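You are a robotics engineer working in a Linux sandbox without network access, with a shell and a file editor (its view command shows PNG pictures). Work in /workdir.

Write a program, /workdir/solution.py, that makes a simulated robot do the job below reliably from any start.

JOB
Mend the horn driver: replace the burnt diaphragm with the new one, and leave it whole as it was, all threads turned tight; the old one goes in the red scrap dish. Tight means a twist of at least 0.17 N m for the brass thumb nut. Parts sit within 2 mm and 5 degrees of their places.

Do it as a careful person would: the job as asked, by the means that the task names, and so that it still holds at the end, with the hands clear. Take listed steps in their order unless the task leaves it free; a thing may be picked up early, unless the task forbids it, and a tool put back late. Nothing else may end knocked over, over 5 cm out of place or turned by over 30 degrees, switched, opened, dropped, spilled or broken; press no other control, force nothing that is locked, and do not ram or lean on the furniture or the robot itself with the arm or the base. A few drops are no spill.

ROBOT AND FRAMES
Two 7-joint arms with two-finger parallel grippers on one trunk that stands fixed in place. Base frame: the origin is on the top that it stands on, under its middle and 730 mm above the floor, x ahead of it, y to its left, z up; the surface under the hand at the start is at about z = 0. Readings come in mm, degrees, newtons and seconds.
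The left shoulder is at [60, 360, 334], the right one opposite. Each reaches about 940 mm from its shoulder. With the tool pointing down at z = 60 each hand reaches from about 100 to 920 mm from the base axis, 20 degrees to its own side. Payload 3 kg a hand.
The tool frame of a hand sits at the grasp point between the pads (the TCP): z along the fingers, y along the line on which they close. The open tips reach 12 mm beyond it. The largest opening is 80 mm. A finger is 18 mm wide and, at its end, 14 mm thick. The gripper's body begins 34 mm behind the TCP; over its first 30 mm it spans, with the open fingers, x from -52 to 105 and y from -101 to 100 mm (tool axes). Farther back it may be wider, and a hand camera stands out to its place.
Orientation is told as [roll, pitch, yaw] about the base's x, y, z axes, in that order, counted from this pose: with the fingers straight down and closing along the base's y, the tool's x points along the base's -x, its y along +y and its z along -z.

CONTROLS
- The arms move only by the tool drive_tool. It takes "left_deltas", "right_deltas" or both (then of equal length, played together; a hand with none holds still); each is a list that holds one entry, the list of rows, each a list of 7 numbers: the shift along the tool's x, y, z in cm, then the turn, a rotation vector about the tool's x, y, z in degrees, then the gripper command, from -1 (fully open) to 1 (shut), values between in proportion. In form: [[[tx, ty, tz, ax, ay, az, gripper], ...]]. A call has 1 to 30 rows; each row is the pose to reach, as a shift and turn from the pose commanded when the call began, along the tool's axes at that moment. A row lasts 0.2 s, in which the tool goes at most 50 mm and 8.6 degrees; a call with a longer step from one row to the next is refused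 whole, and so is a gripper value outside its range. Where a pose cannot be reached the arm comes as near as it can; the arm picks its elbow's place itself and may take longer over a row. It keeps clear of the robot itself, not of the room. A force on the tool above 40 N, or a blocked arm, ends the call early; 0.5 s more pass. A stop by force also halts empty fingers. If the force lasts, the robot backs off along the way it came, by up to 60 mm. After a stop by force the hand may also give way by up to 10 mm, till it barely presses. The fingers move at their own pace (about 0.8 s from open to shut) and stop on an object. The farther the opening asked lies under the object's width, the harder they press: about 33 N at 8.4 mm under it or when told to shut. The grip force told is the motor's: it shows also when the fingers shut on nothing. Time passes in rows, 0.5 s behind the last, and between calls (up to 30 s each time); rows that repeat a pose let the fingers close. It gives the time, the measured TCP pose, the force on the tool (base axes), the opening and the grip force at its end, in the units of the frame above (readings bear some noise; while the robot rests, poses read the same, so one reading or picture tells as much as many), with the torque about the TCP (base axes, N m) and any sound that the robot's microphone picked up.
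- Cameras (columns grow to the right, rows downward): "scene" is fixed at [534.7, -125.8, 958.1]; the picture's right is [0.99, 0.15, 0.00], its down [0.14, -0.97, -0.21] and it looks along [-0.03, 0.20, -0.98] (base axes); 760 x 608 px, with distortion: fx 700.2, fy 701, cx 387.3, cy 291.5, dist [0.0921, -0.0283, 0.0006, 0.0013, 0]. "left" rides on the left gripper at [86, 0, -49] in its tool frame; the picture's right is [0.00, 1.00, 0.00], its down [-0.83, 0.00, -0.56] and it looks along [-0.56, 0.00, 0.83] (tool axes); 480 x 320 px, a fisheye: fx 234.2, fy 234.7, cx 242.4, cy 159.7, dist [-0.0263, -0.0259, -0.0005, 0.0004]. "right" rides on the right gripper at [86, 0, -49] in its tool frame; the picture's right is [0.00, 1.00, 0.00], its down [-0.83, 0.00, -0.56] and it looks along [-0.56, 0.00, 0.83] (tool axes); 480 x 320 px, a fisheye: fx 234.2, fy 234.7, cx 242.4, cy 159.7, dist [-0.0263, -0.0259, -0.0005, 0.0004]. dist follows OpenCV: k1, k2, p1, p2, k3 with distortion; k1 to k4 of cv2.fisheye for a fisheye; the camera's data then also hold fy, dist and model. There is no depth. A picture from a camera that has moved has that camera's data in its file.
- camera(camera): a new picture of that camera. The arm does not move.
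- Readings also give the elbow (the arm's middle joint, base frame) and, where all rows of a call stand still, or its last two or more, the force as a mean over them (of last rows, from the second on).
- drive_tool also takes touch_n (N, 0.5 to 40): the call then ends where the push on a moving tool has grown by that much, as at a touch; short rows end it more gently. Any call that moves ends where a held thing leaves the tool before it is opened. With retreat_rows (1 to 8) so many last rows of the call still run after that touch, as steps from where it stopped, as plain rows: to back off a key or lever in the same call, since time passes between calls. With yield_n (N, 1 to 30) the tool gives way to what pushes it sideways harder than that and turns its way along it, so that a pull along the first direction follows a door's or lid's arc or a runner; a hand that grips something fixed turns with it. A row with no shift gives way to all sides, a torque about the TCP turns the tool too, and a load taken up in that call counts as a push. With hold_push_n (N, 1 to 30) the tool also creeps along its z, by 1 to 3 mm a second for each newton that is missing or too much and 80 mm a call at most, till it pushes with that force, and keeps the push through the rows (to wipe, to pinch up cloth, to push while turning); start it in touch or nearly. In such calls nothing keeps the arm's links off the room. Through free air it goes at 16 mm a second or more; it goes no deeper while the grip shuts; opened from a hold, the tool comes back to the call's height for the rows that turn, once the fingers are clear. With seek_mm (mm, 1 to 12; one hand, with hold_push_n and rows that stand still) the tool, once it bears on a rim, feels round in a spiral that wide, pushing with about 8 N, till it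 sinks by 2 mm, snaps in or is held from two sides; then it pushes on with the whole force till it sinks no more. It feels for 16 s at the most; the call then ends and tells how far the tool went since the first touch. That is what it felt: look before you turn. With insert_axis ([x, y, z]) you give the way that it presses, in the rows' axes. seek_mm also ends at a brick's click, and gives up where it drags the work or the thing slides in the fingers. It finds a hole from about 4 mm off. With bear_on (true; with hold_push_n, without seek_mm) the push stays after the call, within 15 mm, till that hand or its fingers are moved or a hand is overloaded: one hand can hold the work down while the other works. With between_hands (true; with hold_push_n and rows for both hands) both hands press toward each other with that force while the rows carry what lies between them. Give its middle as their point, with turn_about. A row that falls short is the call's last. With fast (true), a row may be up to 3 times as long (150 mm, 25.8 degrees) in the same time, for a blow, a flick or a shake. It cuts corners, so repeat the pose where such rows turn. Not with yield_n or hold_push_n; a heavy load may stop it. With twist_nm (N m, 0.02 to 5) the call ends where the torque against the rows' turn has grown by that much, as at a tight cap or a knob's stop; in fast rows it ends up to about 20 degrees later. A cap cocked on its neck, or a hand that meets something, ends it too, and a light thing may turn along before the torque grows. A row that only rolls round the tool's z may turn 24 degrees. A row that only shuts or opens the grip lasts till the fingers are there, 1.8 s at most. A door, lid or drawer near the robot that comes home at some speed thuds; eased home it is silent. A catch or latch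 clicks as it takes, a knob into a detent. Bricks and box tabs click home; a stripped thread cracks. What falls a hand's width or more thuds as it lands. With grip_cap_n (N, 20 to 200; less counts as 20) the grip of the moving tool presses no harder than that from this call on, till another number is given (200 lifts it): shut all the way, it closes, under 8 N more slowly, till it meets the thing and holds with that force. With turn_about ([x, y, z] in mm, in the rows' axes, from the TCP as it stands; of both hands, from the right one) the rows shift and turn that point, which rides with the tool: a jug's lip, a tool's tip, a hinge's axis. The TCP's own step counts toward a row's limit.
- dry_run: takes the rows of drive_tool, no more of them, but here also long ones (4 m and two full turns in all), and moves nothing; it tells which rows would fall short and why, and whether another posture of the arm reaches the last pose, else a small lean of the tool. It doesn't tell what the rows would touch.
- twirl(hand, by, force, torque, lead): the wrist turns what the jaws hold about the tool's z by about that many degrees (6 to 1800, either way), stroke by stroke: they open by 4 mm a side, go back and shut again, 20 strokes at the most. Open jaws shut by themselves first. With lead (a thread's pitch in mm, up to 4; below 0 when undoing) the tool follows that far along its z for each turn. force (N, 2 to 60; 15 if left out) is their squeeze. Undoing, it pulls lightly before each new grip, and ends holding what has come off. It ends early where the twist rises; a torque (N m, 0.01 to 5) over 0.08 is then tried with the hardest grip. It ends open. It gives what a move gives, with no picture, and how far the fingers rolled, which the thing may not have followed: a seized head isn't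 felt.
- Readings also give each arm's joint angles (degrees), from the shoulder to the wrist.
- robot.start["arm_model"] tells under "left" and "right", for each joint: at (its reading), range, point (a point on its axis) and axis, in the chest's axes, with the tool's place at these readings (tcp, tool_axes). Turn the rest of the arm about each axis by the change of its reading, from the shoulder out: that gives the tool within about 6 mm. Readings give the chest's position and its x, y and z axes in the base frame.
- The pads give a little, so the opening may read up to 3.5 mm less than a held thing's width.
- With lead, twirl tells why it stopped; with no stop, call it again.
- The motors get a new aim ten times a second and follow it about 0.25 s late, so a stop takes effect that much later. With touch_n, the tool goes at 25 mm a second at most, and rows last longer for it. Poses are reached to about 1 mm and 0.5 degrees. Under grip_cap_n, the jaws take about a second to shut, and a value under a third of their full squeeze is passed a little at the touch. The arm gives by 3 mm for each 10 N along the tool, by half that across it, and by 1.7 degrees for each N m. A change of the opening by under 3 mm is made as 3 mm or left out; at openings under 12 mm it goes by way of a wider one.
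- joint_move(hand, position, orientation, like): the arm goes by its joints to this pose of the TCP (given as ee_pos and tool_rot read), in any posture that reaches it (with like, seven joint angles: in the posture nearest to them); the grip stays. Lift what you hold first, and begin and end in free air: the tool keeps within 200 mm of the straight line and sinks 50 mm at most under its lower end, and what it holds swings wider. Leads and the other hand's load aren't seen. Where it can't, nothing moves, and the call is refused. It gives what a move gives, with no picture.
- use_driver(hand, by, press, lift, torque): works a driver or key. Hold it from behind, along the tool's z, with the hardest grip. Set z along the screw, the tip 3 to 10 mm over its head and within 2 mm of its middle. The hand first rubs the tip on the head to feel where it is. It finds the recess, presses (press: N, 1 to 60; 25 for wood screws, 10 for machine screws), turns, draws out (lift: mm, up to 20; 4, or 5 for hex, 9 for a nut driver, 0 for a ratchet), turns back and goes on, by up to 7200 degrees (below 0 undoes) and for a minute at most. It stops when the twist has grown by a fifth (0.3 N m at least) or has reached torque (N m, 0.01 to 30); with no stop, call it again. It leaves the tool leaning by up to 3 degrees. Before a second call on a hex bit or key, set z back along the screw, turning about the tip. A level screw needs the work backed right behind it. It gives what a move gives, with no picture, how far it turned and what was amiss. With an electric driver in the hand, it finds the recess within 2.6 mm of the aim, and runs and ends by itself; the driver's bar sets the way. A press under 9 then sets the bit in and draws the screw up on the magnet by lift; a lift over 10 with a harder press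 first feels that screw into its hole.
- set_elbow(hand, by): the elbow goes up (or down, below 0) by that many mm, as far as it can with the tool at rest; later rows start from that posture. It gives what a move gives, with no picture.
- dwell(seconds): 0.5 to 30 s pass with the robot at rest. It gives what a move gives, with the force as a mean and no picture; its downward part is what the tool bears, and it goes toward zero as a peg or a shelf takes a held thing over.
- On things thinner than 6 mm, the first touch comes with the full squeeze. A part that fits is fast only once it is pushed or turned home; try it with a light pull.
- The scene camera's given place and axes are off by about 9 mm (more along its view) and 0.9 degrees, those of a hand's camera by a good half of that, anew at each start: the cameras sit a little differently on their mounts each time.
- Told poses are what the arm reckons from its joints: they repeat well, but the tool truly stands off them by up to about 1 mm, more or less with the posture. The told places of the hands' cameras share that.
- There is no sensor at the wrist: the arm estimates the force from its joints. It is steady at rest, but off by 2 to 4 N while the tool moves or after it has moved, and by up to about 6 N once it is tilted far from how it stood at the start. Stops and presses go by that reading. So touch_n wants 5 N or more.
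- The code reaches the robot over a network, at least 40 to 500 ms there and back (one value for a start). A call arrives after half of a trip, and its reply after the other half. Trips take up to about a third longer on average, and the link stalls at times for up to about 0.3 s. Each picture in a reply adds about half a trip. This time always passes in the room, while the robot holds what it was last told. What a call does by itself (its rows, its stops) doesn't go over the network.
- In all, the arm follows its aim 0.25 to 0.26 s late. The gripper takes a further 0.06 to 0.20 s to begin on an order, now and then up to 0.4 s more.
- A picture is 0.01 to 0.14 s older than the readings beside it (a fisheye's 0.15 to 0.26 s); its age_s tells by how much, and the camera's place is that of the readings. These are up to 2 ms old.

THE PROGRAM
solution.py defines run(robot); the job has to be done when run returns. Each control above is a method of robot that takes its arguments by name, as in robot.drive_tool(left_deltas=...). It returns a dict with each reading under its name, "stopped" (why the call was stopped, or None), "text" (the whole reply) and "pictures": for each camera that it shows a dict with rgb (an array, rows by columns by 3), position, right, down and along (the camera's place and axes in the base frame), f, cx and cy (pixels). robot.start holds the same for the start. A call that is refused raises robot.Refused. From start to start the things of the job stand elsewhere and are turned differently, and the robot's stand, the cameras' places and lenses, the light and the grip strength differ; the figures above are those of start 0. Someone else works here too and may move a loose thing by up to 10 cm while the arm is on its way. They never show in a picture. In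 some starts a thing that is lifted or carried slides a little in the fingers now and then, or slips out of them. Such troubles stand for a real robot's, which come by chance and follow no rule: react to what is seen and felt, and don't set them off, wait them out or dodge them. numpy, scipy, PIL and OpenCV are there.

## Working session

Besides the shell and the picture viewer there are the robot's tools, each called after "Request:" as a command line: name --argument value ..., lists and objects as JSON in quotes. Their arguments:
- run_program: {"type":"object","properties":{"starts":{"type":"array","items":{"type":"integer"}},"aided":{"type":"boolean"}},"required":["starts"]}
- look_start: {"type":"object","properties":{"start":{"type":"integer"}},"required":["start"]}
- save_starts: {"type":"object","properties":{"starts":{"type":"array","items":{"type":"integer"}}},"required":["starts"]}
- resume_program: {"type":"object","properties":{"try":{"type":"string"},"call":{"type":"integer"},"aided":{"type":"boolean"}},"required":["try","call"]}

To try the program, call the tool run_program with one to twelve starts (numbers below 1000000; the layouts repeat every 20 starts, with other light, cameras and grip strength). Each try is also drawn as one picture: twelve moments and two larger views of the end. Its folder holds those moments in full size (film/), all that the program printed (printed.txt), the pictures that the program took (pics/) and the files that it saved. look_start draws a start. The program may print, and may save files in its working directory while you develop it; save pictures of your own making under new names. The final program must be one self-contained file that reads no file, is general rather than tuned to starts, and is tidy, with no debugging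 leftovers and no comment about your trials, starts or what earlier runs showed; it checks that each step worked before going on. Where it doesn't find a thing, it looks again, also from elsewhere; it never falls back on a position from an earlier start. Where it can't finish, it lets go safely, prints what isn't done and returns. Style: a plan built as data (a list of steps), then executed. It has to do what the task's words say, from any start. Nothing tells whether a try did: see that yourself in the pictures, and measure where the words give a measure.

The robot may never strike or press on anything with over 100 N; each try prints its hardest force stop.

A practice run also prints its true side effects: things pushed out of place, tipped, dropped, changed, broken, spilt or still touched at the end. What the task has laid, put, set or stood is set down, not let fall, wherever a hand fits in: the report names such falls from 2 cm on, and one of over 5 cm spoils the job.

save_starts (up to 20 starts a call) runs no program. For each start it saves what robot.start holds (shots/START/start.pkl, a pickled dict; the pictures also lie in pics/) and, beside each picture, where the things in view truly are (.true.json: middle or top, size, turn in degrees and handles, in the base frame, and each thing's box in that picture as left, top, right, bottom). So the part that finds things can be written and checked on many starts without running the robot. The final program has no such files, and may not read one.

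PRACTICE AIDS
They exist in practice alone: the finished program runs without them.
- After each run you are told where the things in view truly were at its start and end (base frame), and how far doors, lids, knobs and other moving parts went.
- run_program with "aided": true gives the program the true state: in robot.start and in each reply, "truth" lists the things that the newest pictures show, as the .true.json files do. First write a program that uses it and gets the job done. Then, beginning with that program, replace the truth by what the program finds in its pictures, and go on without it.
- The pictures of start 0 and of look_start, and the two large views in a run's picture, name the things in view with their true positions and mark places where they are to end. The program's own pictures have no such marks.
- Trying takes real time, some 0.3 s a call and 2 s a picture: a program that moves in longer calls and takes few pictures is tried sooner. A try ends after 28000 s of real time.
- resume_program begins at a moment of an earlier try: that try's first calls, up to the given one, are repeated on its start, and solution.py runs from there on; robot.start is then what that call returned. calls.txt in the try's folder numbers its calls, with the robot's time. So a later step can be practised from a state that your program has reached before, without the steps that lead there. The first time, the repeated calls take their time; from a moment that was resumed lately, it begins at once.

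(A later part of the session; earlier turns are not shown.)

```bash
cd /workdir && ls -la . dev runs && cat dev/p1_vision.py
```

```text
.:
total 40
drwxr-xr-x  8 agent agent 4096 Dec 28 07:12 .
drwxr-xr-x 22 root  root  4096 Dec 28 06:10 ..
drwxr-xr-x  2 agent agent 4096 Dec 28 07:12 __pycache__
drwxr-xr-x  2 agent agent 4096 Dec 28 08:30 dev
drwxr-xr-x  2 agent agent 4096 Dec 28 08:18 pics
drwxr-xr-x 15 agent agent 4096 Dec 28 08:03 runs
drwxr-xr-x 42 agent agent 4096 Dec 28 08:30 shots
-rw-r--r--  1 agent agent 5062 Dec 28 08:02 solution.py
drwxr-xr-x  3 agent agent 4096 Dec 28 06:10 start0

dev:
total 116
drwxr-xr-x 2 agent agent  4096 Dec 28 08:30 .
drwxr-xr-x 8 agent agent  4096 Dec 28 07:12 ..
-rw-r--r-- 1 agent agent  3419 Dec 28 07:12 base.py
-rw-r--r-- 1 agent agent  1401 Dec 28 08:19 cal1.py
-rw-r--r-- 1 agent agent  3497 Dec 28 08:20 cal2.py
-rw-r--r-- 1 agent agent  1499 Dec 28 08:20 cal3.py
-rw-r--r-- 1 agent agent   594 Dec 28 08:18 chroma.py
-rw-r--r-- 1 agent agent  2389 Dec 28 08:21 col.py
-rw-r--r-- 1 agent agent   666 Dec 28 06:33 e1.py
-rw-r--r-- 1 agent agent   518 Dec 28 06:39 e2.py
-rw-r--r-- 1 agent agent  2302 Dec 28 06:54 e3.py
-rw-r--r-- 1 agent agent  7016 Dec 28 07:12 e4.py
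-rw-r--r-- 1 agent agent  1643 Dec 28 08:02 e5.py
-rw-r--r-- 1 agent agent  4832 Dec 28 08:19 mounts.pkl
-rw-r--r-- 1 agent agent   840 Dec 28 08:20 mounts2.pkl
-rw-r--r-- 1 agent agent 21094 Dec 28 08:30 p1_vision.py
-rw-r--r-- 1 agent agent   844 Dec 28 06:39 sheet.py
-rwxr-xr-x 1 agent agent   331 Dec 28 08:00 short.sh
-rw-r--r-- 1 agent agent   393 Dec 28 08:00 snaps.py
-rw-r--r-- 1 agent agent   582 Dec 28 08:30 t1.py
-rw-r--r-- 1 agent agent  5793 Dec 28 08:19 vis0.py

runs:
total 60
drwxr-xr-x 15 agent agent 4096 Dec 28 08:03 .
drwxr-xr-x  8 agent agent 4096 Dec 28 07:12 ..
drwxr-xr-x  4 agent agent 4096 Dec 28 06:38 002_start0
drwxr-xr-x  4 agent agent 4096 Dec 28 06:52 003_start0
drwxr-xr-x  4 agent agent 4096 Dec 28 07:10 004_start0
drwxr-xr-x  4 agent agent 4096 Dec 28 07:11 004_start12
drwxr-xr-x  4 agent agent 4096 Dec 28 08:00 005_start14
drwxr-xr-x  4 agent agent 4096 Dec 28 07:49 005_start18
drwxr-xr-x  4 agent agent 4096 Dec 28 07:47 005_start2
drwxr-xr-x  4 agent agent 4096 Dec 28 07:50 005_start5
drwxr-xr-x  4 agent agent 4096 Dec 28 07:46 005_start7
drwxr-xr-x  4 agent agent 4096 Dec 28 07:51 005_start9
drwxr-xr-x  4 agent agent 4096 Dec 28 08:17 006_start1
drwxr-xr-x  4 agent agent 4096 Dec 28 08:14 006_start14
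drwxr-xr-x  4 agent agent 4096 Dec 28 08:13 006_start9
"""Replace the burnt diaphragm of the horn driver, working with the right hand.

Lengths are in mm, angles in degrees. A pose is [x, y, z, yaw, lean_x, lean_y]:
a place, a turn about the upright axis, then a lean (a rotation vector about the
base's x and y). A part's pose is that of the middle of its foot; the hand's is
that of its grasp point, with x ahead (away from its camera), y along the jaws
and z up.
"""
from dataclasses import dataclass, replace

import cv2
import numpy as np
from scipy.optimize import least_squares
from scipy.spatial.transform import Rotation

X, Y, Z, YAW, LEAN_X, LEAN_Y = range(6)
TOOL_AXES = np.diag([-1.0, 1.0, -1.0])


class Trouble(Exception):
    """Something did not go as planned; the step may be tried again."""


# ---------------------------------------------------------------- geometry

def axes_of(pose):
    lean = Rotation.from_rotvec([pose[LEAN_X], pose[LEAN_Y], 0], degrees=True)
    return (lean * Rotation.from_euler("z", pose[YAW], degrees=True)).as_matrix()


def to_base(pose, points):
    return np.asarray(points, float) @ axes_of(pose).T + pose[:3]


def to_local(pose, points):
    return (np.asarray(points, float) - pose[:3]) @ axes_of(pose)


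def upright(place, z, yaw):
    return np.array([place[X], place[Y], z, yaw, 0.0, 0.0])


def shifted(pose, x=0.0, y=0.0, z=0.0):
    """The pose moved along its own axes."""
    return np.r_[to_base(pose, [x, y, z]), pose[3:]]


def turned_to(pose, yaw):
    return np.r_[pose[:3], yaw, pose[4:]]


def apart(a, b):
    return np.hypot(a[X] - b[X], a[Y] - b[Y])


def tilt_of(pose):
    return np.hypot(pose[LEAN_X], pose[LEAN_Y])


def nearest_turn(yaw, wanted, period):
    return wanted + (yaw - wanted + period / 2) % period - period / 2


def grid_around(place, radius, step):
    ticks = np.arange(-radius, radius + step / 2, step)
    return np.stack(np.meshgrid(place[X] + ticks, place[Y] + ticks), -1)


def at_height(grid, z):
    return np.concatenate([grid, np.broadcast_to(z, grid.shape[:-1])[..., None]], -1)


# ---------------------------------------------------------------- the things

# A colour is told by three tones: log(R/G), log(G/B) and log brightness.
WOOD_TONES = np.array([0.31, 0.54, 4.9])
GREY_TONES = np.array([-0.135, -0.25])
# The span of each tone for each material, counted from the board's wood.
MATERIALS = {
    "wood": ((-0.08, 0.08), (-0.12, 0.15), (-1.0, 1.0)),
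    "mat": ((-0.60, -0.26), (-0.45, -0.05), (-1.5, 1.0)),
    "brass": ((-0.10, 0.35), (0.28, 2.00), (-2.0, 1.0)),
    "ring": ((0.40, 1.00), (-0.04, 0.45), (-1.5, 1.0)),
    "dish": ((0.33, 1.30), (-0.50, -0.08), (-1.8, 1.0)),
    "felt": ((-0.21, -0.06), (-0.36, -0.14), (-0.6, 1.0)),
    "black": ((-0.28, 0.00), (-0.60, -0.17), (-3.0, -0.6)),
    "grey": ((-0.26, -0.04), (-0.60, -0.15), (-3.0, 1.0)),
}


@dataclass(frozen=True)
class Shape:
    """What a thing looks like, in its own frame."""
    patches: tuple      # rings of colour: material, z, inner and outer radius, weight
    rims: tuple = ()    # round edges: x, y, radius, z, side seen, channel, its sign inside
    solids: tuple = ()  # cylinders that hide edges: x, y, radius, bottom, top
    period: float = 0   # the turn after which it looks the same; 0 if it is round
    least: float = 0.4  # the colour score from which a place is worth a closer look


@dataclass(frozen=True)
class Kind:
    """A loose part: its looks, how it is held and where it sits in the driver."""
    shape: Shape
    radius: float
    height: float
    grip_z: float        # the grasp point over its foot
    seat_z: float        # its foot over the table when it rests in the driver
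    entry_z: float       # its foot where it first meets the driver
    squash: float = 0.0  # how far a soft part is pinched


BOARD_TOP, BOARD_HALF, BOARD_MIDDLE = 9.0, (275.0, 110.0), (0.0, -5.0)
DISH_FLOOR, DISH_RIM, DISH_HALF = 13.0, 31.0, (47.5, 65.0)
PLATE_TOP, COVER_TOP, STUD_TOP, STUD_X = 55.0, 79.0, 92.0, 39.0
THREAD_PITCH, THREAD_TURNS = 1.0, 6.0
STUDS = (-STUD_X, STUD_X)

MAGNET = Shape(
    patches=(("grey", PLATE_TOP, 25, 44, 0.5), ("wood", BOARD_TOP, 85, 100, 0.5)),
    rims=((0, 0, 48.1, 54.7, "far", "tint", -1), (0, 0, 48.1, 54.7, "near", "light", 1),
          *((x, y, 2.75, 17.5, "all", "light", 1) for x in (-44, 44) for y in (-44, 44))),
    solids=((0, 0, 48, 17, PLATE_TOP), (0, 0, 27, PLATE_TOP, COVER_TOP),
            *((x, 0, 9, PLATE_TOP, COVER_TOP) for x in STUDS),
            *((x, 0, 12, COVER_TOP, 93) for x in STUDS)),
    period=90, least=0.65)
WHOLE_DRIVER = replace(
    MAGNET, period=180,
    rims=(*MAGNET.rims, (0, 0, 26.85, 78.7, "far", "light", -1),
          *((x, 0, 12.2, 93, "far", "yellow", 1) for x in STUDS),
          *((x, 0, 3.25, 93, "all", "light", -1) for x in STUDS)))
DISH = Shape(patches=(("dish", 22, 26, 42, 1.0), ("dish", 22, 88, 98, -1.0)), least=0.5)

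NUT = Kind(
    Shape(patches=(("brass", 10, 4, 11, 1.0), ("brass", 10, 19, 25, -1.0)),
          rims=((0, 0, 12.15, 14, "far", "yellow", 1), (0, 0, 3.15, 14, "all", "light", -1),
                (0, 0, 12.0, 3, "near", "yellow", 1)), least=0.3),
    radius=12.2, height=14, grip_z=13.5,
    seat_z=COVER_TOP + THREAD_PITCH * THREAD_TURNS, entry_z=STUD_TOP)
COVER = Kind(
    Shape(patches=(("black", 18, 0, 24, 1.0), ("black", 18, 36, 50, -1.0)),
          rims=((0, 0, 26.8, 24, "far", "light", -1), (0, 0, 26.8, 0, "near", "light", -1),
                *((x, 0, 8.85, 24, "far", "light", -1) for x in STUDS),
                *((x, 0, 8.85, 0, "near", "light", -1) for x in STUDS),
                *((x, 0, 3.2, 24, "all", "light", -1) for x in STUDS)),
          solids=((0, 0, 26.8, 0, 24.6),
                  *((x * k, 0, r, 0, 24.6) for x in STUDS for k, r in ((1, 8.8), (0.75, 8.5)))),
          period=180),
    radius=26.8, height=24, grip_z=15, seat_z=PLATE_TOP, entry_z=STUD_TOP)
PAD = Kind(
    Shape(patches=(("felt", 9, 0, 17, 1.0), ("felt", 9, 26, 32, -0.6)),
          rims=((0, 0, 20.1, 12, "far", "tint", -1), (0, 0, 20.1, 3.5, "near", "tint", -1))),
    radius=20.1, height=12, grip_z=15.5, seat_z=63, entry_z=66, squash=8)
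DIAPHRAGM = Kind(
    Shape(patches=(("ring", 13, 13, 21, 1.0), ("ring", 13, 29, 35, -1.0)),
          rims=((0, 0, 22, 17, "far", "warm", 1), (0, 0, 22, 5, "near", "warm", 1),
                (0, 0, 15.4, 17, "all", None, 1)), least=0.3),
    radius=22, height=17, grip_z=18.5, seat_z=49, entry_z=PLATE_TOP)

# The hand: how far its tips reach, and the edge of a tip as its camera sees it.
TIP_REACH = 12.0
FINGER_HALF, TIP_EDGE_Z = 9.0, -8.9
BODY_X, BODY_HALF, BODY_Z = (-105.0, 52.0), 101.0, 34.0


# ---------------------------------------------------------------- seeing

def sample(image, pixels):
    pixels = pixels.astype(np.float32)
    return cv2.remap(image, pixels[..., 0], pixels[..., 1], cv2.INTER_LINEAR,
                     borderMode=cv2.BORDER_REPLICATE)


class Camera:
    """What has been learnt about a camera: its true seat, and the wood's colour in it."""

    def __init__(self):
        self.mount = np.zeros(6)
        self.wood = None

    def balance(self, tones):
        """The tones counted from those of the board."""
        some = tones[::3, ::3].reshape(-1, 3)
        widths = (0.15, 0.10, 0.07, 0.05) if self.wood is None else (0.06, 0.04)
        wood = WOOD_TONES if self.wood is None else self.wood
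        for width in widths:
            alike = np.linalg.norm(some[:, :2] - wood[:2], axis=1) < width
            if alike.mean() > 0.015:
                wood = self.wood = np.median(some[alike], axis=0)
        return (tones - wood).astype(np.float32)


class View:
    """One picture, with the hand's pose, opening and load if it is from the hand's camera."""

    def __init__(self, picture, camera, hand=None, opening=0.0, load=None):
        self.picture, self.camera = picture, camera
        self.hand, self.opening, self.load = hand, opening, load
        axes = np.array([picture["right"], picture["down"], picture["along"]], float).T
        self.axes = Rotation.from_matrix(axes).as_matrix()
        self.rgb = cv2.GaussianBlur(picture["rgb"].astype(np.float32), (0, 0), 0.6)
        red, green, blue = np.log(self.rgb + 5).transpose(2, 0, 1)
        light = np.log(self.rgb.mean(2) + 5)
        self.tones = camera.balance(np.dstack([red - green, green - blue, light]))
        tint = np.linalg.norm(self.tones[..., :2] - GREY_TONES, axis=2).astype(np.float32)
        self.channels = {"yellow": green - blue, "warm": red - blue, "light": light, "tint": tint}

    def frame(self):
        mount = self.camera.mount
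        turn = Rotation.from_rotvec(mount[3:], degrees=True).as_matrix()
        return self.picture["position"] + self.axes @ mount[:3], self.axes @ turn

    def project(self, points):
        eye, axes = self.frame()
        x, y, z = np.moveaxis((points - eye) @ axes, -1, 0)
        picture, k = self.picture, self.picture["dist"]
        if picture["model"] == "fisheye":
            side = np.hypot(x, y) + 1e-9
            angle = np.arctan2(side, z)
            gain = angle * np.polyval([k[3], k[2], k[1], k[0], 1], angle ** 2) / side
        else:
            gain = np.polyval([k[4], k[1], k[0], 1], np.minimum((x * x + y * y) / z ** 2, 1)) / z
        return np.stack([picture["cx"] + picture["f"] * gain * x,
                         picture["cy"] + picture["fy"] * gain * y], -1)

    def sees(self, points):
        """Which points lie in the picture and are not behind the fingers or their load."""
        height, width = self.rgb.shape[:2]
        pixels = self.project(points)
        seen = np.all((pixels > 3) & (pixels < (width - 4, height - 4)), -1)
        if self.hand is None:
            return seen
        seen &= np.linalg.norm(pixels - (width / 2, height / 2), axis=-1) < 0.47 * width
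        eye = to_local(self.hand, self.frame()[0])
        rays = to_local(self.hand, points) - eye

        def crossing(x):
            share = (x - eye[X]) / np.maximum(rays[..., X], 1e-6)
            return share < 1, eye[Y] + share * rays[..., Y], eye[Z] + share * rays[..., Z]

        for x in (-FINGER_HALF, FINGER_HALF):
            behind, y, z = crossing(x)
            seen &= ~(behind & (z > TIP_EDGE_Z - 2) & (np.abs(y) > self.opening / 2 - 1))
        seen &= crossing(0.0)[2] < 18
        if self.load is not None:
            seen &= crossing(-self.load[0])[2] < -self.load[1]
        return seen

    def share_of(self, material, points):
        """How much each point of a grid looks like the material, from 0 to 1."""
        tones = sample(self.tones, self.project(points))
        low, high = np.array(MATERIALS[material]).T
        inside = np.minimum(tones - low, high - tones) / (0.06, 0.08, 0.3)
        return (np.clip(inside + 0.5, 0, 1).prod(-1) * self.sees(points)).astype(np.float32)


def spots(view, shape, place, radius, level):
    """Places near the given one where the colours suit a thing whose foot is at that level."""
    step = 2.0 if radius < 250 else 3.0
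    grid = grid_around(place, radius + max(patch[3] for patch in shape.patches), step)
    score = np.zeros(grid.shape[:2], np.float32)
    for material, z, inner, outer, weight in shape.patches:
        distance = np.linalg.norm(grid_around((0, 0), step * np.ceil(outer / step), step), axis=-1)
        ring = ((distance >= inner) & (distance <= outer)).astype(np.float32)
        share = view.share_of(material, at_height(grid, level + z))
        score += weight * cv2.filter2D(share, -1, ring / ring.sum())
    score[np.linalg.norm(grid - place[:2], axis=-1) > radius] = 0
    found = []
    while score.max() > shape.least and len(found) < 5:
        best = grid.reshape(-1, 2)[score.argmax()]
        found.append((score.max(), upright(best, level, 0.0)))
        score[np.linalg.norm(grid - best, axis=-1) < 2 * shape.patches[0][3]] = 0
    return found


def outline(shape, eye):
    """Points on the rims in sight from the eye, their outward normals and their rims' numbers."""
    points, normals, numbers = [], [], []
    for number, (x, y, radius, z, side, _, _) in enumerate(shape.rims):
        angles = np.linspace(0, 2 * np.pi, int(np.clip(2.5 * radius, 20, 90)), endpoint=False)
        normal = np.stack([np.cos(angles), np.sin(angles), 0 * angles], 1)
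        point = np.array([x, y, z]) + radius * normal
        near = ((eye - point) * normal).sum(1) > 0
        keep = {"near": near, "far": ~near, "all": near | ~near}[side]
        beside = point + (0, 0, 1) if side == "all" else point + 0.8 * normal
        for solid in shape.solids:
            keep = keep & ~blocked(beside, eye, solid)
        points.append(point[keep])
        normals.append(normal[keep])
        numbers.append(np.full(keep.sum(), number))
    return np.concatenate(points), np.concatenate(normals), np.concatenate(numbers)


def blocked(points, eye, solid):
    x, y, radius, bottom, top = solid
    rays, start = eye - points, points[:, :2] - (x, y)
    low, high = (np.clip((z - points[:, Z]) / rays[:, Z], 0, 1) for z in (bottom, top))
    closest = -(start * rays[:, :2]).sum(1) / ((rays[:, :2] ** 2).sum(1) + 1e-9)
    passing = start + np.clip(closest, low, high)[:, None] * rays[:, :2]
    return (np.linalg.norm(passing, axis=1) < radius) & (points[:, Z] < top - 0.5)


class Edges:
    """The edges that a picture shows within reach (in pixels) of where model points should be."""

    def __init__(self, view, pose, points, tangents, normals, cues, reach):
        self.view, self.points = view, points
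        pixels = view.project(to_base(pose, points))
        along = view.project(to_base(pose, points + 0.1 * tangents)) - pixels
        along /= np.linalg.norm(along, axis=1)[:, None] + 1e-12
        across = along[:, ::-1] * (1, -1)
        outward = view.project(to_base(pose, points + 0.1 * normals)) - pixels
        across *= np.sign((outward * across).sum(1))[:, None]
        steps = np.arange(-reach - 3, reach + 3.25, 0.5)
        lines = pixels[:, None] + across[:, None] * steps[:, None]

        def profile(image, rows):
            return sum(sample(image, lines[rows] + k * along[rows, None]) for k in (-1, 0, 1)) / 3

        every = np.arange(len(points))
        slope = np.linalg.norm(np.gradient(profile(view.rgb, every), 0.5, axis=1), axis=2)
        contrast = slope / 60
        for name, image in view.channels.items():
            rows = [row for row in every if cues[row][0] == name]
            if rows:
                values = profile(image, rows) * np.array([[cues[row][1]] for row in rows])
                contrast[rows, 2:-2] = values[:, :-4] - values[:, 4:]
        nearness = np.exp(-0.5 * (steps / (0.8 * reach)) ** 2) * (np.abs(steps) <= reach)
        best = np.clip((contrast * nearness).argmax(1), 6, len(steps) - 7)
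        strength = contrast[every, best]
        window = np.arange(-2, 3)
        best = best + slope[every[:, None], best[:, None] + window].argmax(1) - 2
        peak = slope[every[:, None], best[:, None] + window]
        peak = peak - peak.min(1)[:, None] + 1e-6
        self.offsets = steps[best] + 0.5 * (peak @ window) / peak.sum(1)
        self.found, self.across = pixels + across * self.offsets[:, None], across
        self.weights = np.clip(strength / 0.15, 0, 1) * (strength > 0.05)

    def misfit(self, pose):
        gaps = self.view.project(to_base(pose, self.points)) - self.found
        return (gaps * self.across).sum(1) * self.weights

    def hits(self, within):
        return (np.abs(self.offsets) < within) & (self.weights > 0)


def edges_of(views, shape, pose, reach, pinch=1.0):
    """The edges of a thing in each view that shows some of it; pinch narrows it along its y."""
    result = []
    for view in views:
        points, normals, numbers = outline(shape, to_local(pose, view.frame()[0]))
        tangents = np.cross((0, 0, 1), normals) * (1, pinch, 1)
        points = points * (1, pinch, 1)
        seen = view.sees(to_base(pose, points))
        if seen.any():
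            cues = [shape.rims[number][5:] for number in numbers[seen]]
            result.append(
                Edges(view, pose, points[seen], tangents[seen], normals[seen], cues, reach))
    return result


def support(views, shape, pose, within=1.2, pinch=1.0):
    """The share of a thing's outline that shows where the pose puts it, in the poorest view."""
    edges = edges_of(views, shape, pose, within + 1, pinch)
    if len(edges) < len(views):
        return 0.0
    return min(each.hits(within).sum() / max(len(each.points), 30) for each in edges)


def solve(misfit, count, softness):
    """The change of so many numbers that makes the misfit least, heeding outliers little."""
    return least_squares(lambda change: np.r_[misfit(change), 0.01 * change], np.zeros(count),
                         loss="cauchy", f_scale=softness, max_nfev=12).x


def changed(pose, free, change):
    pose = np.array(pose, float)
    pose[list(free)] += change
    return pose


def fit(views, shape, pose, free, reaches=(8, 5, 3, 2)):
    """The pose that lays the thing's outline on the pictures; only the free numbers change."""
    for reach in reaches:
        edges = edges_of(views, shape, pose, reach)
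        if edges:
            pose = changed(pose, free, solve(
                lambda change: np.concatenate(
                    [each.misfit(changed(pose, free, change)) for each in edges]),
                len(free), reach / 4))
    return pose


def fit_turn(views, shape, pose, wanted_yaw):
    """Fit a thing that is not round: first its middle, then its turn, then both."""
    core = replace(shape, rims=tuple(rim for rim in shape.rims if rim[:2] == (0, 0)))
    pose = fit(views, core, pose, (X, Y, Z), (14, 9, 5, 3))
    yaws = wanted_yaw + np.arange(-shape.period / 2, shape.period / 2, 3.0)
    pose[YAW] = max(yaws, key=lambda yaw: support(views, shape, turned_to(pose, yaw), 2.5))
    return fit(views, shape, pose, (X, Y, Z, YAW), (5, 3, 2))


def fit_lying(views, shape, pose):
    """Fit a loose part, which may lean any way."""
    free = (X, Y, Z, LEAN_X, LEAN_Y) + ((YAW,) if shape.period else ())
    if shape.period:
        pose = fit_turn(views, shape, pose, pose[YAW])
    leans = [pose[4:]] + [25 * np.array([np.cos(a), np.sin(a)]) for a in np.arange(6) * np.pi / 3]
    middle = to_base(pose, (0, 0, shape.patches[0][1]))
    best, best_support = pose, -1.0
    for lean in leans:
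        guess = shifted(np.r_[middle, pose[YAW], lean], z=-shape.patches[0][1])
        guess = fit(views, shape, fit(views, shape, guess, (X, Y, Z), (12, 7)), free, (6, 4, 3, 2))
        share = support(views, shape, guess)
        if share > best_support + 0.03:
            best, best_support = guess, share
        if best_support > 0.75:
            break
    return best, best_support


def tip_edges(view, reach):
    """The edges of both fingertips, which tie the camera to the hand."""
    points = np.array([(-FINGER_HALF, side * (view.opening / 2 + y), TIP_EDGE_Z)
                       for side in (-1, 1) for y in np.arange(3.0, 8.5, 0.5)])
    tangents, normals = (np.tile(axis, (len(points), 1)) for axis in ((0, 1, 0), (0, 0, -1)))
    return Edges(view, view.hand, points, tangents, normals, [("light", -1)] * len(points), reach)


def calibrate(views, poses):
    """Learn the hand camera's seat from views of the whole driver, each with its own fit."""
    camera, pose, free = views[0].camera, poses[0], (X, Y, Z, YAW)
    for reach in (None, 5, 3, 2, 2):
        if reach is None:
            edges = [each for view, own in zip(views, poses)
                     for each in edges_of([view], WHOLE_DRIVER, own, 2)]
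            tips = []
        else:
            edges = edges_of(views, WHOLE_DRIVER, pose, reach)
            tips = [tip_edges(view, 2 * reach) for view in views]
        mount = camera.mount

        def misfit(change):
            camera.mount = mount + change[4:]
            return np.concatenate([each.misfit(changed(pose, free, change[:4])) for each in edges]
                                  + [each.misfit(each.view.hand) for each in tips]
                                  + [0.05 * camera.mount])

        change = solve(misfit, 10, (reach or 20) / 4)
        camera.mount, pose = mount + change[4:], changed(pose, free, change[:4])
    return pose


def dish_pose(view, place, level):
    """The dish as a whole red rectangle round the place, with y along its length; or None."""
    step, radius = 2.0, 150.0
    grid = at_height(grid_around(place, radius, step), level + DISH_RIM - 3)
    red = (view.share_of("dish", grid) > 0.4).astype(np.uint8)
    red = cv2.morphologyEx(red, cv2.MORPH_OPEN, np.ones((3, 3)))
    contours, _ = cv2.findContours(red, cv2.RETR_EXTERNAL, cv2.CHAIN_APPROX_SIMPLE)
    if not contours:
        return None
    middle, size, angle = cv2.minAreaRect(max(contours, key=cv2.contourArea))
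    if np.abs(np.sort(size) * step - 2 * np.array(DISH_HALF)).max() > 16:
        return None
    return upright(grid[0, 0, :2] + step * np.array(middle), level,
                   angle if size[0] < size[1] else angle + 90)
```

```bash
cd /workdir && cat dev/base.py && cat dev/e4.py && cat dev/snaps.py dev/sheet.py dev/short.sh dev/t1.py
```

```text
import numpy as np, cv2, pickle, time, os
from scipy.spatial.transform import Rotation as Rot
DOWN=np.diag([-1.,1.,-1.])
T0=time.time()
LOG=open('log.txt','w')
def log(*a): print(*a,file=LOG,flush=True)
def rot(r,p,y): return Rot.from_euler('xyz',[r,p,y],degrees=True).as_matrix()@DOWN
class Arm:
    def __init__(s,robot,side):
        s.r=robot; s.side=side; s.last=robot.start
        if 'right_opening' not in s.last: s.last=robot.dwell(seconds=0.5)
        s.grip=-1 if s.opening>78 else (1 if s.last[side+'_finger_force']>5 else 1-s.opening/40)
        s.sync()
    def sync(s): s.cp,s.cR=s.pos,s.R
    @property
    def pos(s): return np.array(s.last[s.side+'_ee_pos'],float)
    @property
    def R(s): return rot(*s.last[s.side+'_tool_rot'])
    @property
    def yaw(s): return s.last[s.side+'_tool_rot'][2]
    @property
    def opening(s): return s.last[s.side+'_opening']
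    def show(s,tag):
        l=s.last;h=s.side
        log(tag,'t',l['clock'],'rt',round(time.time()-T0),l[h+'_ee_pos'],'err',np.round(s.pos-s.cp,1),l[h+'_tool_rot'],'F',l[h+'_wrist_force'],'T',l[h+'_torque'],'op',l[h+'_opening'],l[h+'_finger_force'],'j7',l[h+'_joint angles'][-1],l['stopped'] or '',l.get('sound',''))
    def rows(s,rows,**kw):
        rows=[list(map(float,x)) for x in rows]
        s.last=s.r.drive_tool(**{s.side+'_deltas':[rows]},**kw)
        s.grip=rows[-1][6]
        if s.last['stopped'] or 'hold_push_n' in kw or 'yield_n' in kw: s.sync()
        else:
            s.cp=s.cp+s.cR@np.array(rows[-1][:3])*10; s.cR=s.cR@Rot.from_rotvec(rows[-1][3:6],degrees=True).as_matrix()
        return s.last
    def jaws(s,opening,**kw):
        return s.rows([[0]*6+[float(np.clip(1-opening/40,-1,1))]],**kw)
    def go(s,p=None,R=None,opening=None,step=30.,turn=8.,hold=0,**kw):
        if opening is not None: s.grip=float(np.clip(1-opening/40,-1,1))
        p=s.cp if p is None else np.array(p,float)
        R=s.cR if R is None else (rot(0,0,R) if np.isscalar(R) else R)
        while True:
            d=s.cR.T@(p-s.cp); w=Rot.from_matrix(s.cR.T@R).as_rotvec(degrees=True)
            n=max(1,int(np.ceil(max(np.linalg.norm(d)/step,np.linalg.norm(w)/turn))))
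            m=min(n,30-hold)
            rows=[[*(d*k/n/10),*(w*k/n),s.grip] for k in range(1,m+1)]
            rows+= [rows[-1]]*hold
            s.rows(rows,**kw)
            if m==n or s.last['stopped']: return s.last
    def roll(s,deg,dz=0,step=23.5,**kw):
        n=int(np.ceil(abs(deg)/step))
        return s.rows([[0,0,dz*k/n/10,0,0,deg*k/n,s.grip] for k in range(1,n+1)],**kw)
    def call(s,name,**kw):
        s.last=getattr(s.r,name)(**kw)
        if name!='dwell': s.sync()
        return s.last
SAVED=[]
def snap(arm,tag,cam=None):
    cam=cam or arm.side
    r=arm.r.camera(camera=cam)
    SAVED.append(dict(tag=tag,cam=cam,pic=r['pictures'][cam],truth=r.get('truth'),read={k:v for k,v in arm.last.items() if k not in('pictures','truth','text')}))
    pickle.dump(SAVED,open('snaps.pkl','wb'))
    return r
def truth(r,names=('diaph','nut','cover','pad','felt','dish')):
    for t in r.get('truth',[]):
        if any(n in t['name'] for n in names) and 'centre' in t: log('    T',t['name'],t['centre'],t.get('size'),t.get('yaw'),t.get('tilt'),t.get('foot_top_z'))
def tfind(r,name,near):
    c=[np.array(t['centre']) for t in r['truth'] if name in t['name'] and 'centre' in t]
    return min(c,key=lambda p:np.linalg.norm(p[:2]-near[:2]))
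U=np.array([.7071,.7071,0]); V=np.array([-.7071,.7071,0]); Z=np.array([0,0,1.])
def tget(r,name,near=None):
    c=[t for t in r['truth'] if name in t['name'] and 'centre' in t]
    if near is None: return c[0]
    return min(c,key=lambda t:np.linalg.norm(np.array(t['centre'][:2])-near[:2]))
def cen(r,name,near=None): return np.array(tget(r,name,near)['centre'])
def at(p,z): return np.array([p[0],p[1],z])
def view(A,p,top,tag,yaw=45,h=55,ahead=30,**kw):
    d=np.array([np.cos(np.radians(yaw)),np.sin(np.radians(yaw)),0])
    A.go(at(p,top+h)+ahead*d,yaw,hold=1,**kw); return snap(A,tag)
def down(A,z,tag,f=6):
    A.go(at(A.cp,z+4),step=8); A.go(at(A.cp,z-4),step=1,touch_n=f); A.show(tag+' down exp %.1f'%z)
def stroke(A,deg,dz,first=False):
    rows=[]
    n=int(np.ceil(abs(deg)/23.5))
    if not first:
        rows+=[[0,0,0,0,0,0,0.15]]+[[0,0,0,0,0,-deg*k/n,0.15] for k in range(1,n+1)]+[[0,0,0,0,0,-deg,1]]
    a0=0 if first else -deg
    rows+=[[0,0,dz*k/n/10,0,0,a0+deg*k/n,1] for k in range(1,n+1)]
    A.rows(rows,grip_cap_n=22)
def unscrew(A,c,tag):
    A.go(at(c,130),45,38,hold=1)
    c=cen(snap(A,tag+' above'),'nut',c)
    A.go(at(c,93.5),45,36,step=15,hold=1); snap(A,tag+' at')
    A.roll(95); A.jaws(0,grip_cap_n=22)
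    for i in range(12):
        stroke(A,-280,-280/360,i==0); A.show('turn')
        if i>=7:
            A.go(A.cp+[0,0,3],step=3,hold=2); A.show('pull')
            if A.last['right_wrist_force'][2]>-4: break
            A.go(A.cp-[0,0,3])
    A.go(A.cp+[0,0,14],step=7); A.show('lift')
    A.roll(185); snap(A,tag+' held')
def seat(A,name,goal,z,tag,lift):
    r=snap(A,tag+' held over'); c=cen(r,name,A.pos); off=c-A.pos; log(tag,'offset',off,tget(r,name,A.pos))
    A.go(at(goal-off,z+lift+4),hold=1); snap(A,tag+' over')
    A.go(at(A.cp,z+lift-3),step=1,touch_n=6); A.show(tag+' enter')
    if not A.last['stopped']:
        A.go(at(A.cp,z-3),step=1.5,touch_n=7); A.show(tag+' seat exp %.1f'%z)
    truth(snap(A,tag+' seated'),[name])
    if A.pos[2]>z+1.5:
        A.rows([[0]*6+[A.grip]]*2,hold_push_n=8,seek_mm=4); A.show(tag+' seek'); log(A.last['text'].split('\n')[-3:])
        truth(snap(A,tag+' seated2'),[name])
def run(robot):
    L=Arm(robot,'left'); A=Arm(robot,'right')
    L.go([L.pos[0],L.pos[1],420]); L.go([520,480,420])
    A.go([417,7,220],45,hold=1); snap(A,'cal0'); snap(A,'scene','scene')
    A.go([417+25,7+25,150],45,hold=1); snap(A,'cal1')
    A.go([417-25,7+25,150],135,hold=1); snap(A,'cal2')
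    A.go([417-25,7-25,150],225,hold=1); snap(A,'cal3')
    A.go([417,7,170],135); A.go([417,7,170],45)
    A.go([417+25,7-25,150],-45,hold=1); snap(A,'cal4')
    A.go([417,7,150],rot(0,-25,45),hold=1); snap(A,'cal5')
    A.go([417+50,7+50,140],rot(0,20,45),hold=1); snap(A,'cal6')
    M=np.array([417,7,0.])
    parks=dict(n0=M-225*U-70*V,n1=M-225*U+50*V,cover=M-135*U+35*V,pad=M-135*U-60*V)
    for k,c in (('n0',M-39*U),('n1',M+39*U)):
        unscrew(A,c,k)
        A.go(at(parks[k],125),45); down(A,23.5,k)
        A.jaws(40); A.go(at(parks[k],70),hold=1); snap(A,k+' parked')
        A.go(at(parks[k],140))
    A.go(at(M,140),45,75,hold=1); M=cen(snap(A,'nonuts'),'cover')
    A.go(at(M,76),45,step=15,hold=1); snap(A,'cover at'); A.jaws(0,grip_cap_n=25); A.show('cover')
    A.go(A.cp+[0,0,50],step=5,touch_n=15); snap(A,'cover held')
    A.go(at(parks['cover'],125),45); down(A,30,'cover')
    A.jaws(75); A.go(at(A.cp,140))
    c=cen(view(A,M,75,'pad view'),'pad')
    A.go(at(c,115),45,60); A.go(at(c,79),step=12,hold=1); snap(A,'pad at'); A.jaws(0,grip_cap_n=20); A.show('pad')
    A.go(at(c,125),step=8); truth(snap(A,'pad held'),['pad','burnt'])
    A.go(at(parks['pad'],125),45); down(A,25,'pad')
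    A.jaws(60); A.go(at(A.cp,70),hold=1); snap(A,'pad parked'); A.go(at(A.cp,140))
    c=cen(view(A,M,75,'burnt view'),'burnt')
    A.go(at(c,115),45,62); A.go(at(c,68.5),step=12,hold=1); snap(A,'burnt at'); A.jaws(0,grip_cap_n=20); A.show('burnt')
    A.go(at(c,80),step=2,touch_n=20); A.show('burnt lift'); A.go(at(c,125),step=10); r=snap(A,'burnt held'); truth(r,['burnt'])
    A.go([540,130,150],hold=1); t=tget(snap(A,'dish view'),'dish'); c=np.array(t['centre'])
    y=(t['yaw']-45+90)%180-90+45
    A.go(at(c,110),y,hold=1); t=tget(snap(A,'dish view2'),'dish'); c=np.array(t['centre'])
    A.go(at(c,70),y); down(A,32.5,'burnt'); A.jaws(56); A.go(at(c,130),hold=1); truth(snap(A,'dish after'),['burnt','dish'])
    A.go(at(A.cp,140),45,66)
    view(A,M,75,'empty view'); view(A,M,75,'empty view2',yaw=-45,ahead=40); A.go(at(A.cp,150),45)
    A.go([600,40,160],hold=1); c=cen(snap(A,'new far'),'new dia')
    view(A,c,30,'new v1',h=65); view(A,c,30,'new v2',yaw=-45,h=65); A.go(at(A.cp,130),45); r=view(A,c,30,'new v3',yaw=135,h=65,ahead=10)
    t=tget(r,'new dia'); c=np.array(t['centre']); log(t)
    tilt=t['tilt'] if t['tilt']>4 else 0
    R=Rot.from_rotvec(U*tilt,degrees=True).as_matrix()@rot(0,0,135); n=-R[:,2]
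    A.go(c+n*55,R,hold=1); r=snap(A,'new v4'); t=tget(r,'new dia'); log(t)
    if np.linalg.norm(c-t['centre'])>3: log('MOVED'); c=np.array(t['centre']); A.go(c+n*55,R,hold=1)
    A.go(c+n*25,R,step=10); A.go(c+n*11.5,R,step=2,touch_n=6,hold=1); A.show('new at'); snap(A,'new at')
    A.jaws(0,grip_cap_n=20); A.show('new grip'); A.go(A.cp+[0,0,40],step=8); truth(snap(A,'new held'),['new'])
    A.go(at(A.cp,125),135); A.go(at(M,125),45,hold=1); M=cen(snap(A,'new held2'),'magnet')
    seat(A,'new dia',M,69,'new',6)
    A.jaws(60); A.go(at(A.cp,125),step=12); truth(view(A,M,75,'new in'),['new'])
    for k,name,top,zg,op,zs,lift in (('pad','pad',21,25,60,79,3),('cover','cover',33,30,75,76,37)):
        A.go(at(parks[k],140),45,op); t=tget(view(A,parks[k],top,k+' view back'),name); c=np.array(t['centre'])
        A.go(at(c,70),t['yaw'] if k=='cover' else 45); A.go(at(c,zg),step=12,hold=1); snap(A,k+' at back'); A.jaws(0,grip_cap_n=20); A.show(k+' regrip')
        A.go(at(c,130),step=15); A.go(at(M,130),45,hold=1)
        seat(A,name,M,zs,k,lift)
        A.jaws(op); A.go(at(A.cp,130),step=12); r=view(A,M,75,k+' in'); truth(r,[name]); M=cen(r,'magnet')
    for k,s in (('n0',M-39*U),('n1',M+39*U)):
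        A.go(at(A.cp,140));A.go(at(parks[k],140),45,42); c=cen(view(A,parks[k],23,k+' view back'),'nut',parks[k])
        A.go(at(c,60),45); A.go(at(c,23.5),step=12,hold=1); snap(A,k+' at back'); A.jaws(0,grip_cap_n=22); A.show(k+' regrip')
        A.go(at(c,125),step=15); A.go(at(s,125),45,hold=1)
        seat(A,'nut',s,99.5,k,7)
        A.roll(-185)
        for i in range(6):
            stroke(A,280,280/360,i==0); A.show('turn')
        truth(snap(A,k+' run down'),['nut'])
        for i in range(3):
            A.call('twirl',hand='right',by=900,force=22,lead=1.0,torque=0.25); A.show('twirl'); log(A.last['text'].split('\n')[-4:])
            if A.last['stopped']: break
        A.grip=1-A.opening/40
        truth(snap(A,k+' tight'),['nut'])
        A.go(at(A.cp,135),step=10)
        j=A.last['right_joint angles'][-1]
        if j<-60: A.roll(100)
        A.go(None,45)
    view(A,M,93,'end')
import pickle,cv2,numpy as np,sys
sys.path.insert(0,'/workdir/dev')
from sheet import sheet
def load(run): return pickle.load(open(f'/workdir/runs/{run}/snaps.pkl','rb'))
def get(run,tag):
    return [s for s in load(run) if s['tag']==tag][0]
def bgr(s,label=''):
    im=np.ascontiguousarray(s['pic']['rgb'][...,::-1]); cv2.putText(im,label+' '+s['tag'],(3,12),0,0.4,(255,255,0),1); return im
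import sys,cv2,numpy as np
def sheet(files,out,cols=2,scale=2.0,crop=None):
    ims=[]
    for f in files:
        im=cv2.imread(f) if isinstance(f,str) else f
        if crop: im=im[crop[1]:crop[3],crop[0]:crop[2]]
        im=cv2.resize(im,None,fx=scale,fy=scale,interpolation=cv2.INTER_CUBIC if scale>1 else cv2.INTER_AREA)
        if isinstance(f,str): cv2.putText(im,f.split('/')[-1][:-4],(3,14),0,0.5,(255,255,0),1)
        ims.append(im)
    h=max(i.shape[0] for i in ims);w=max(i.shape[1] for i in ims)
    ims=[cv2.copyMakeBorder(i,0,h-i.shape[0],0,w-i.shape[1],0) for i in ims]
    while len(ims)%cols: ims.append(np.zeros_like(ims[0]))
    cv2.imwrite(out,np.vstack([np.hstack(ims[i:i+cols]) for i in range(0,len(ims),cols)]))
if __name__=='__main__':
    sheet(sys.argv[3:],'/workdir/pics/s.png',int(sys.argv[1]),float(sys.argv[2]))
#!/bin/bash
sed -e 's/, /,/g' -e 's/stopped in row \([0-9]*\) (right hand): the force on the tool changed by as much as was asked.*/TOUCH\1/' -e 's/ rt [0-9]*//' -e 's/\[44.0,44.0,17.0\]//;s/\[25.0,25.0,14.0\]//;s/\[41.0,41.0,12.0\]//;s/\[96.0,54.0,24.0\]//' -e 's/\.0\([],]\)/\1/g' -e 's/ err \[[^]]*\]//' -e "s/'chest [^']*'//g"
import pickle,sys,glob,time
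from p1_vision import *
np.set_printoptions(suppress=True,precision=2,linewidth=170)
for d in sorted(glob.glob('../shots/*'),key=lambda d:int(d.split('/')[-1])):
    s=pickle.load(open(d+'/start.pkl','rb')); o=[]
    for c in ('scene','right'):
        cam=Camera(); hand=None if c=='scene' else upright(s['right_ee_pos'],s['right_ee_pos'][2],0)
        v=View(s['pictures'][c],cam,hand,80); f=spots(v,MAGNET,np.array([450,0.]),450,0)
        o.append('%s %s %s'%(c,cam.wood,[(round(float(a),2),int(apart(p,[417,7]))) for a,p in f]))
    print(d[9:],*o)
```

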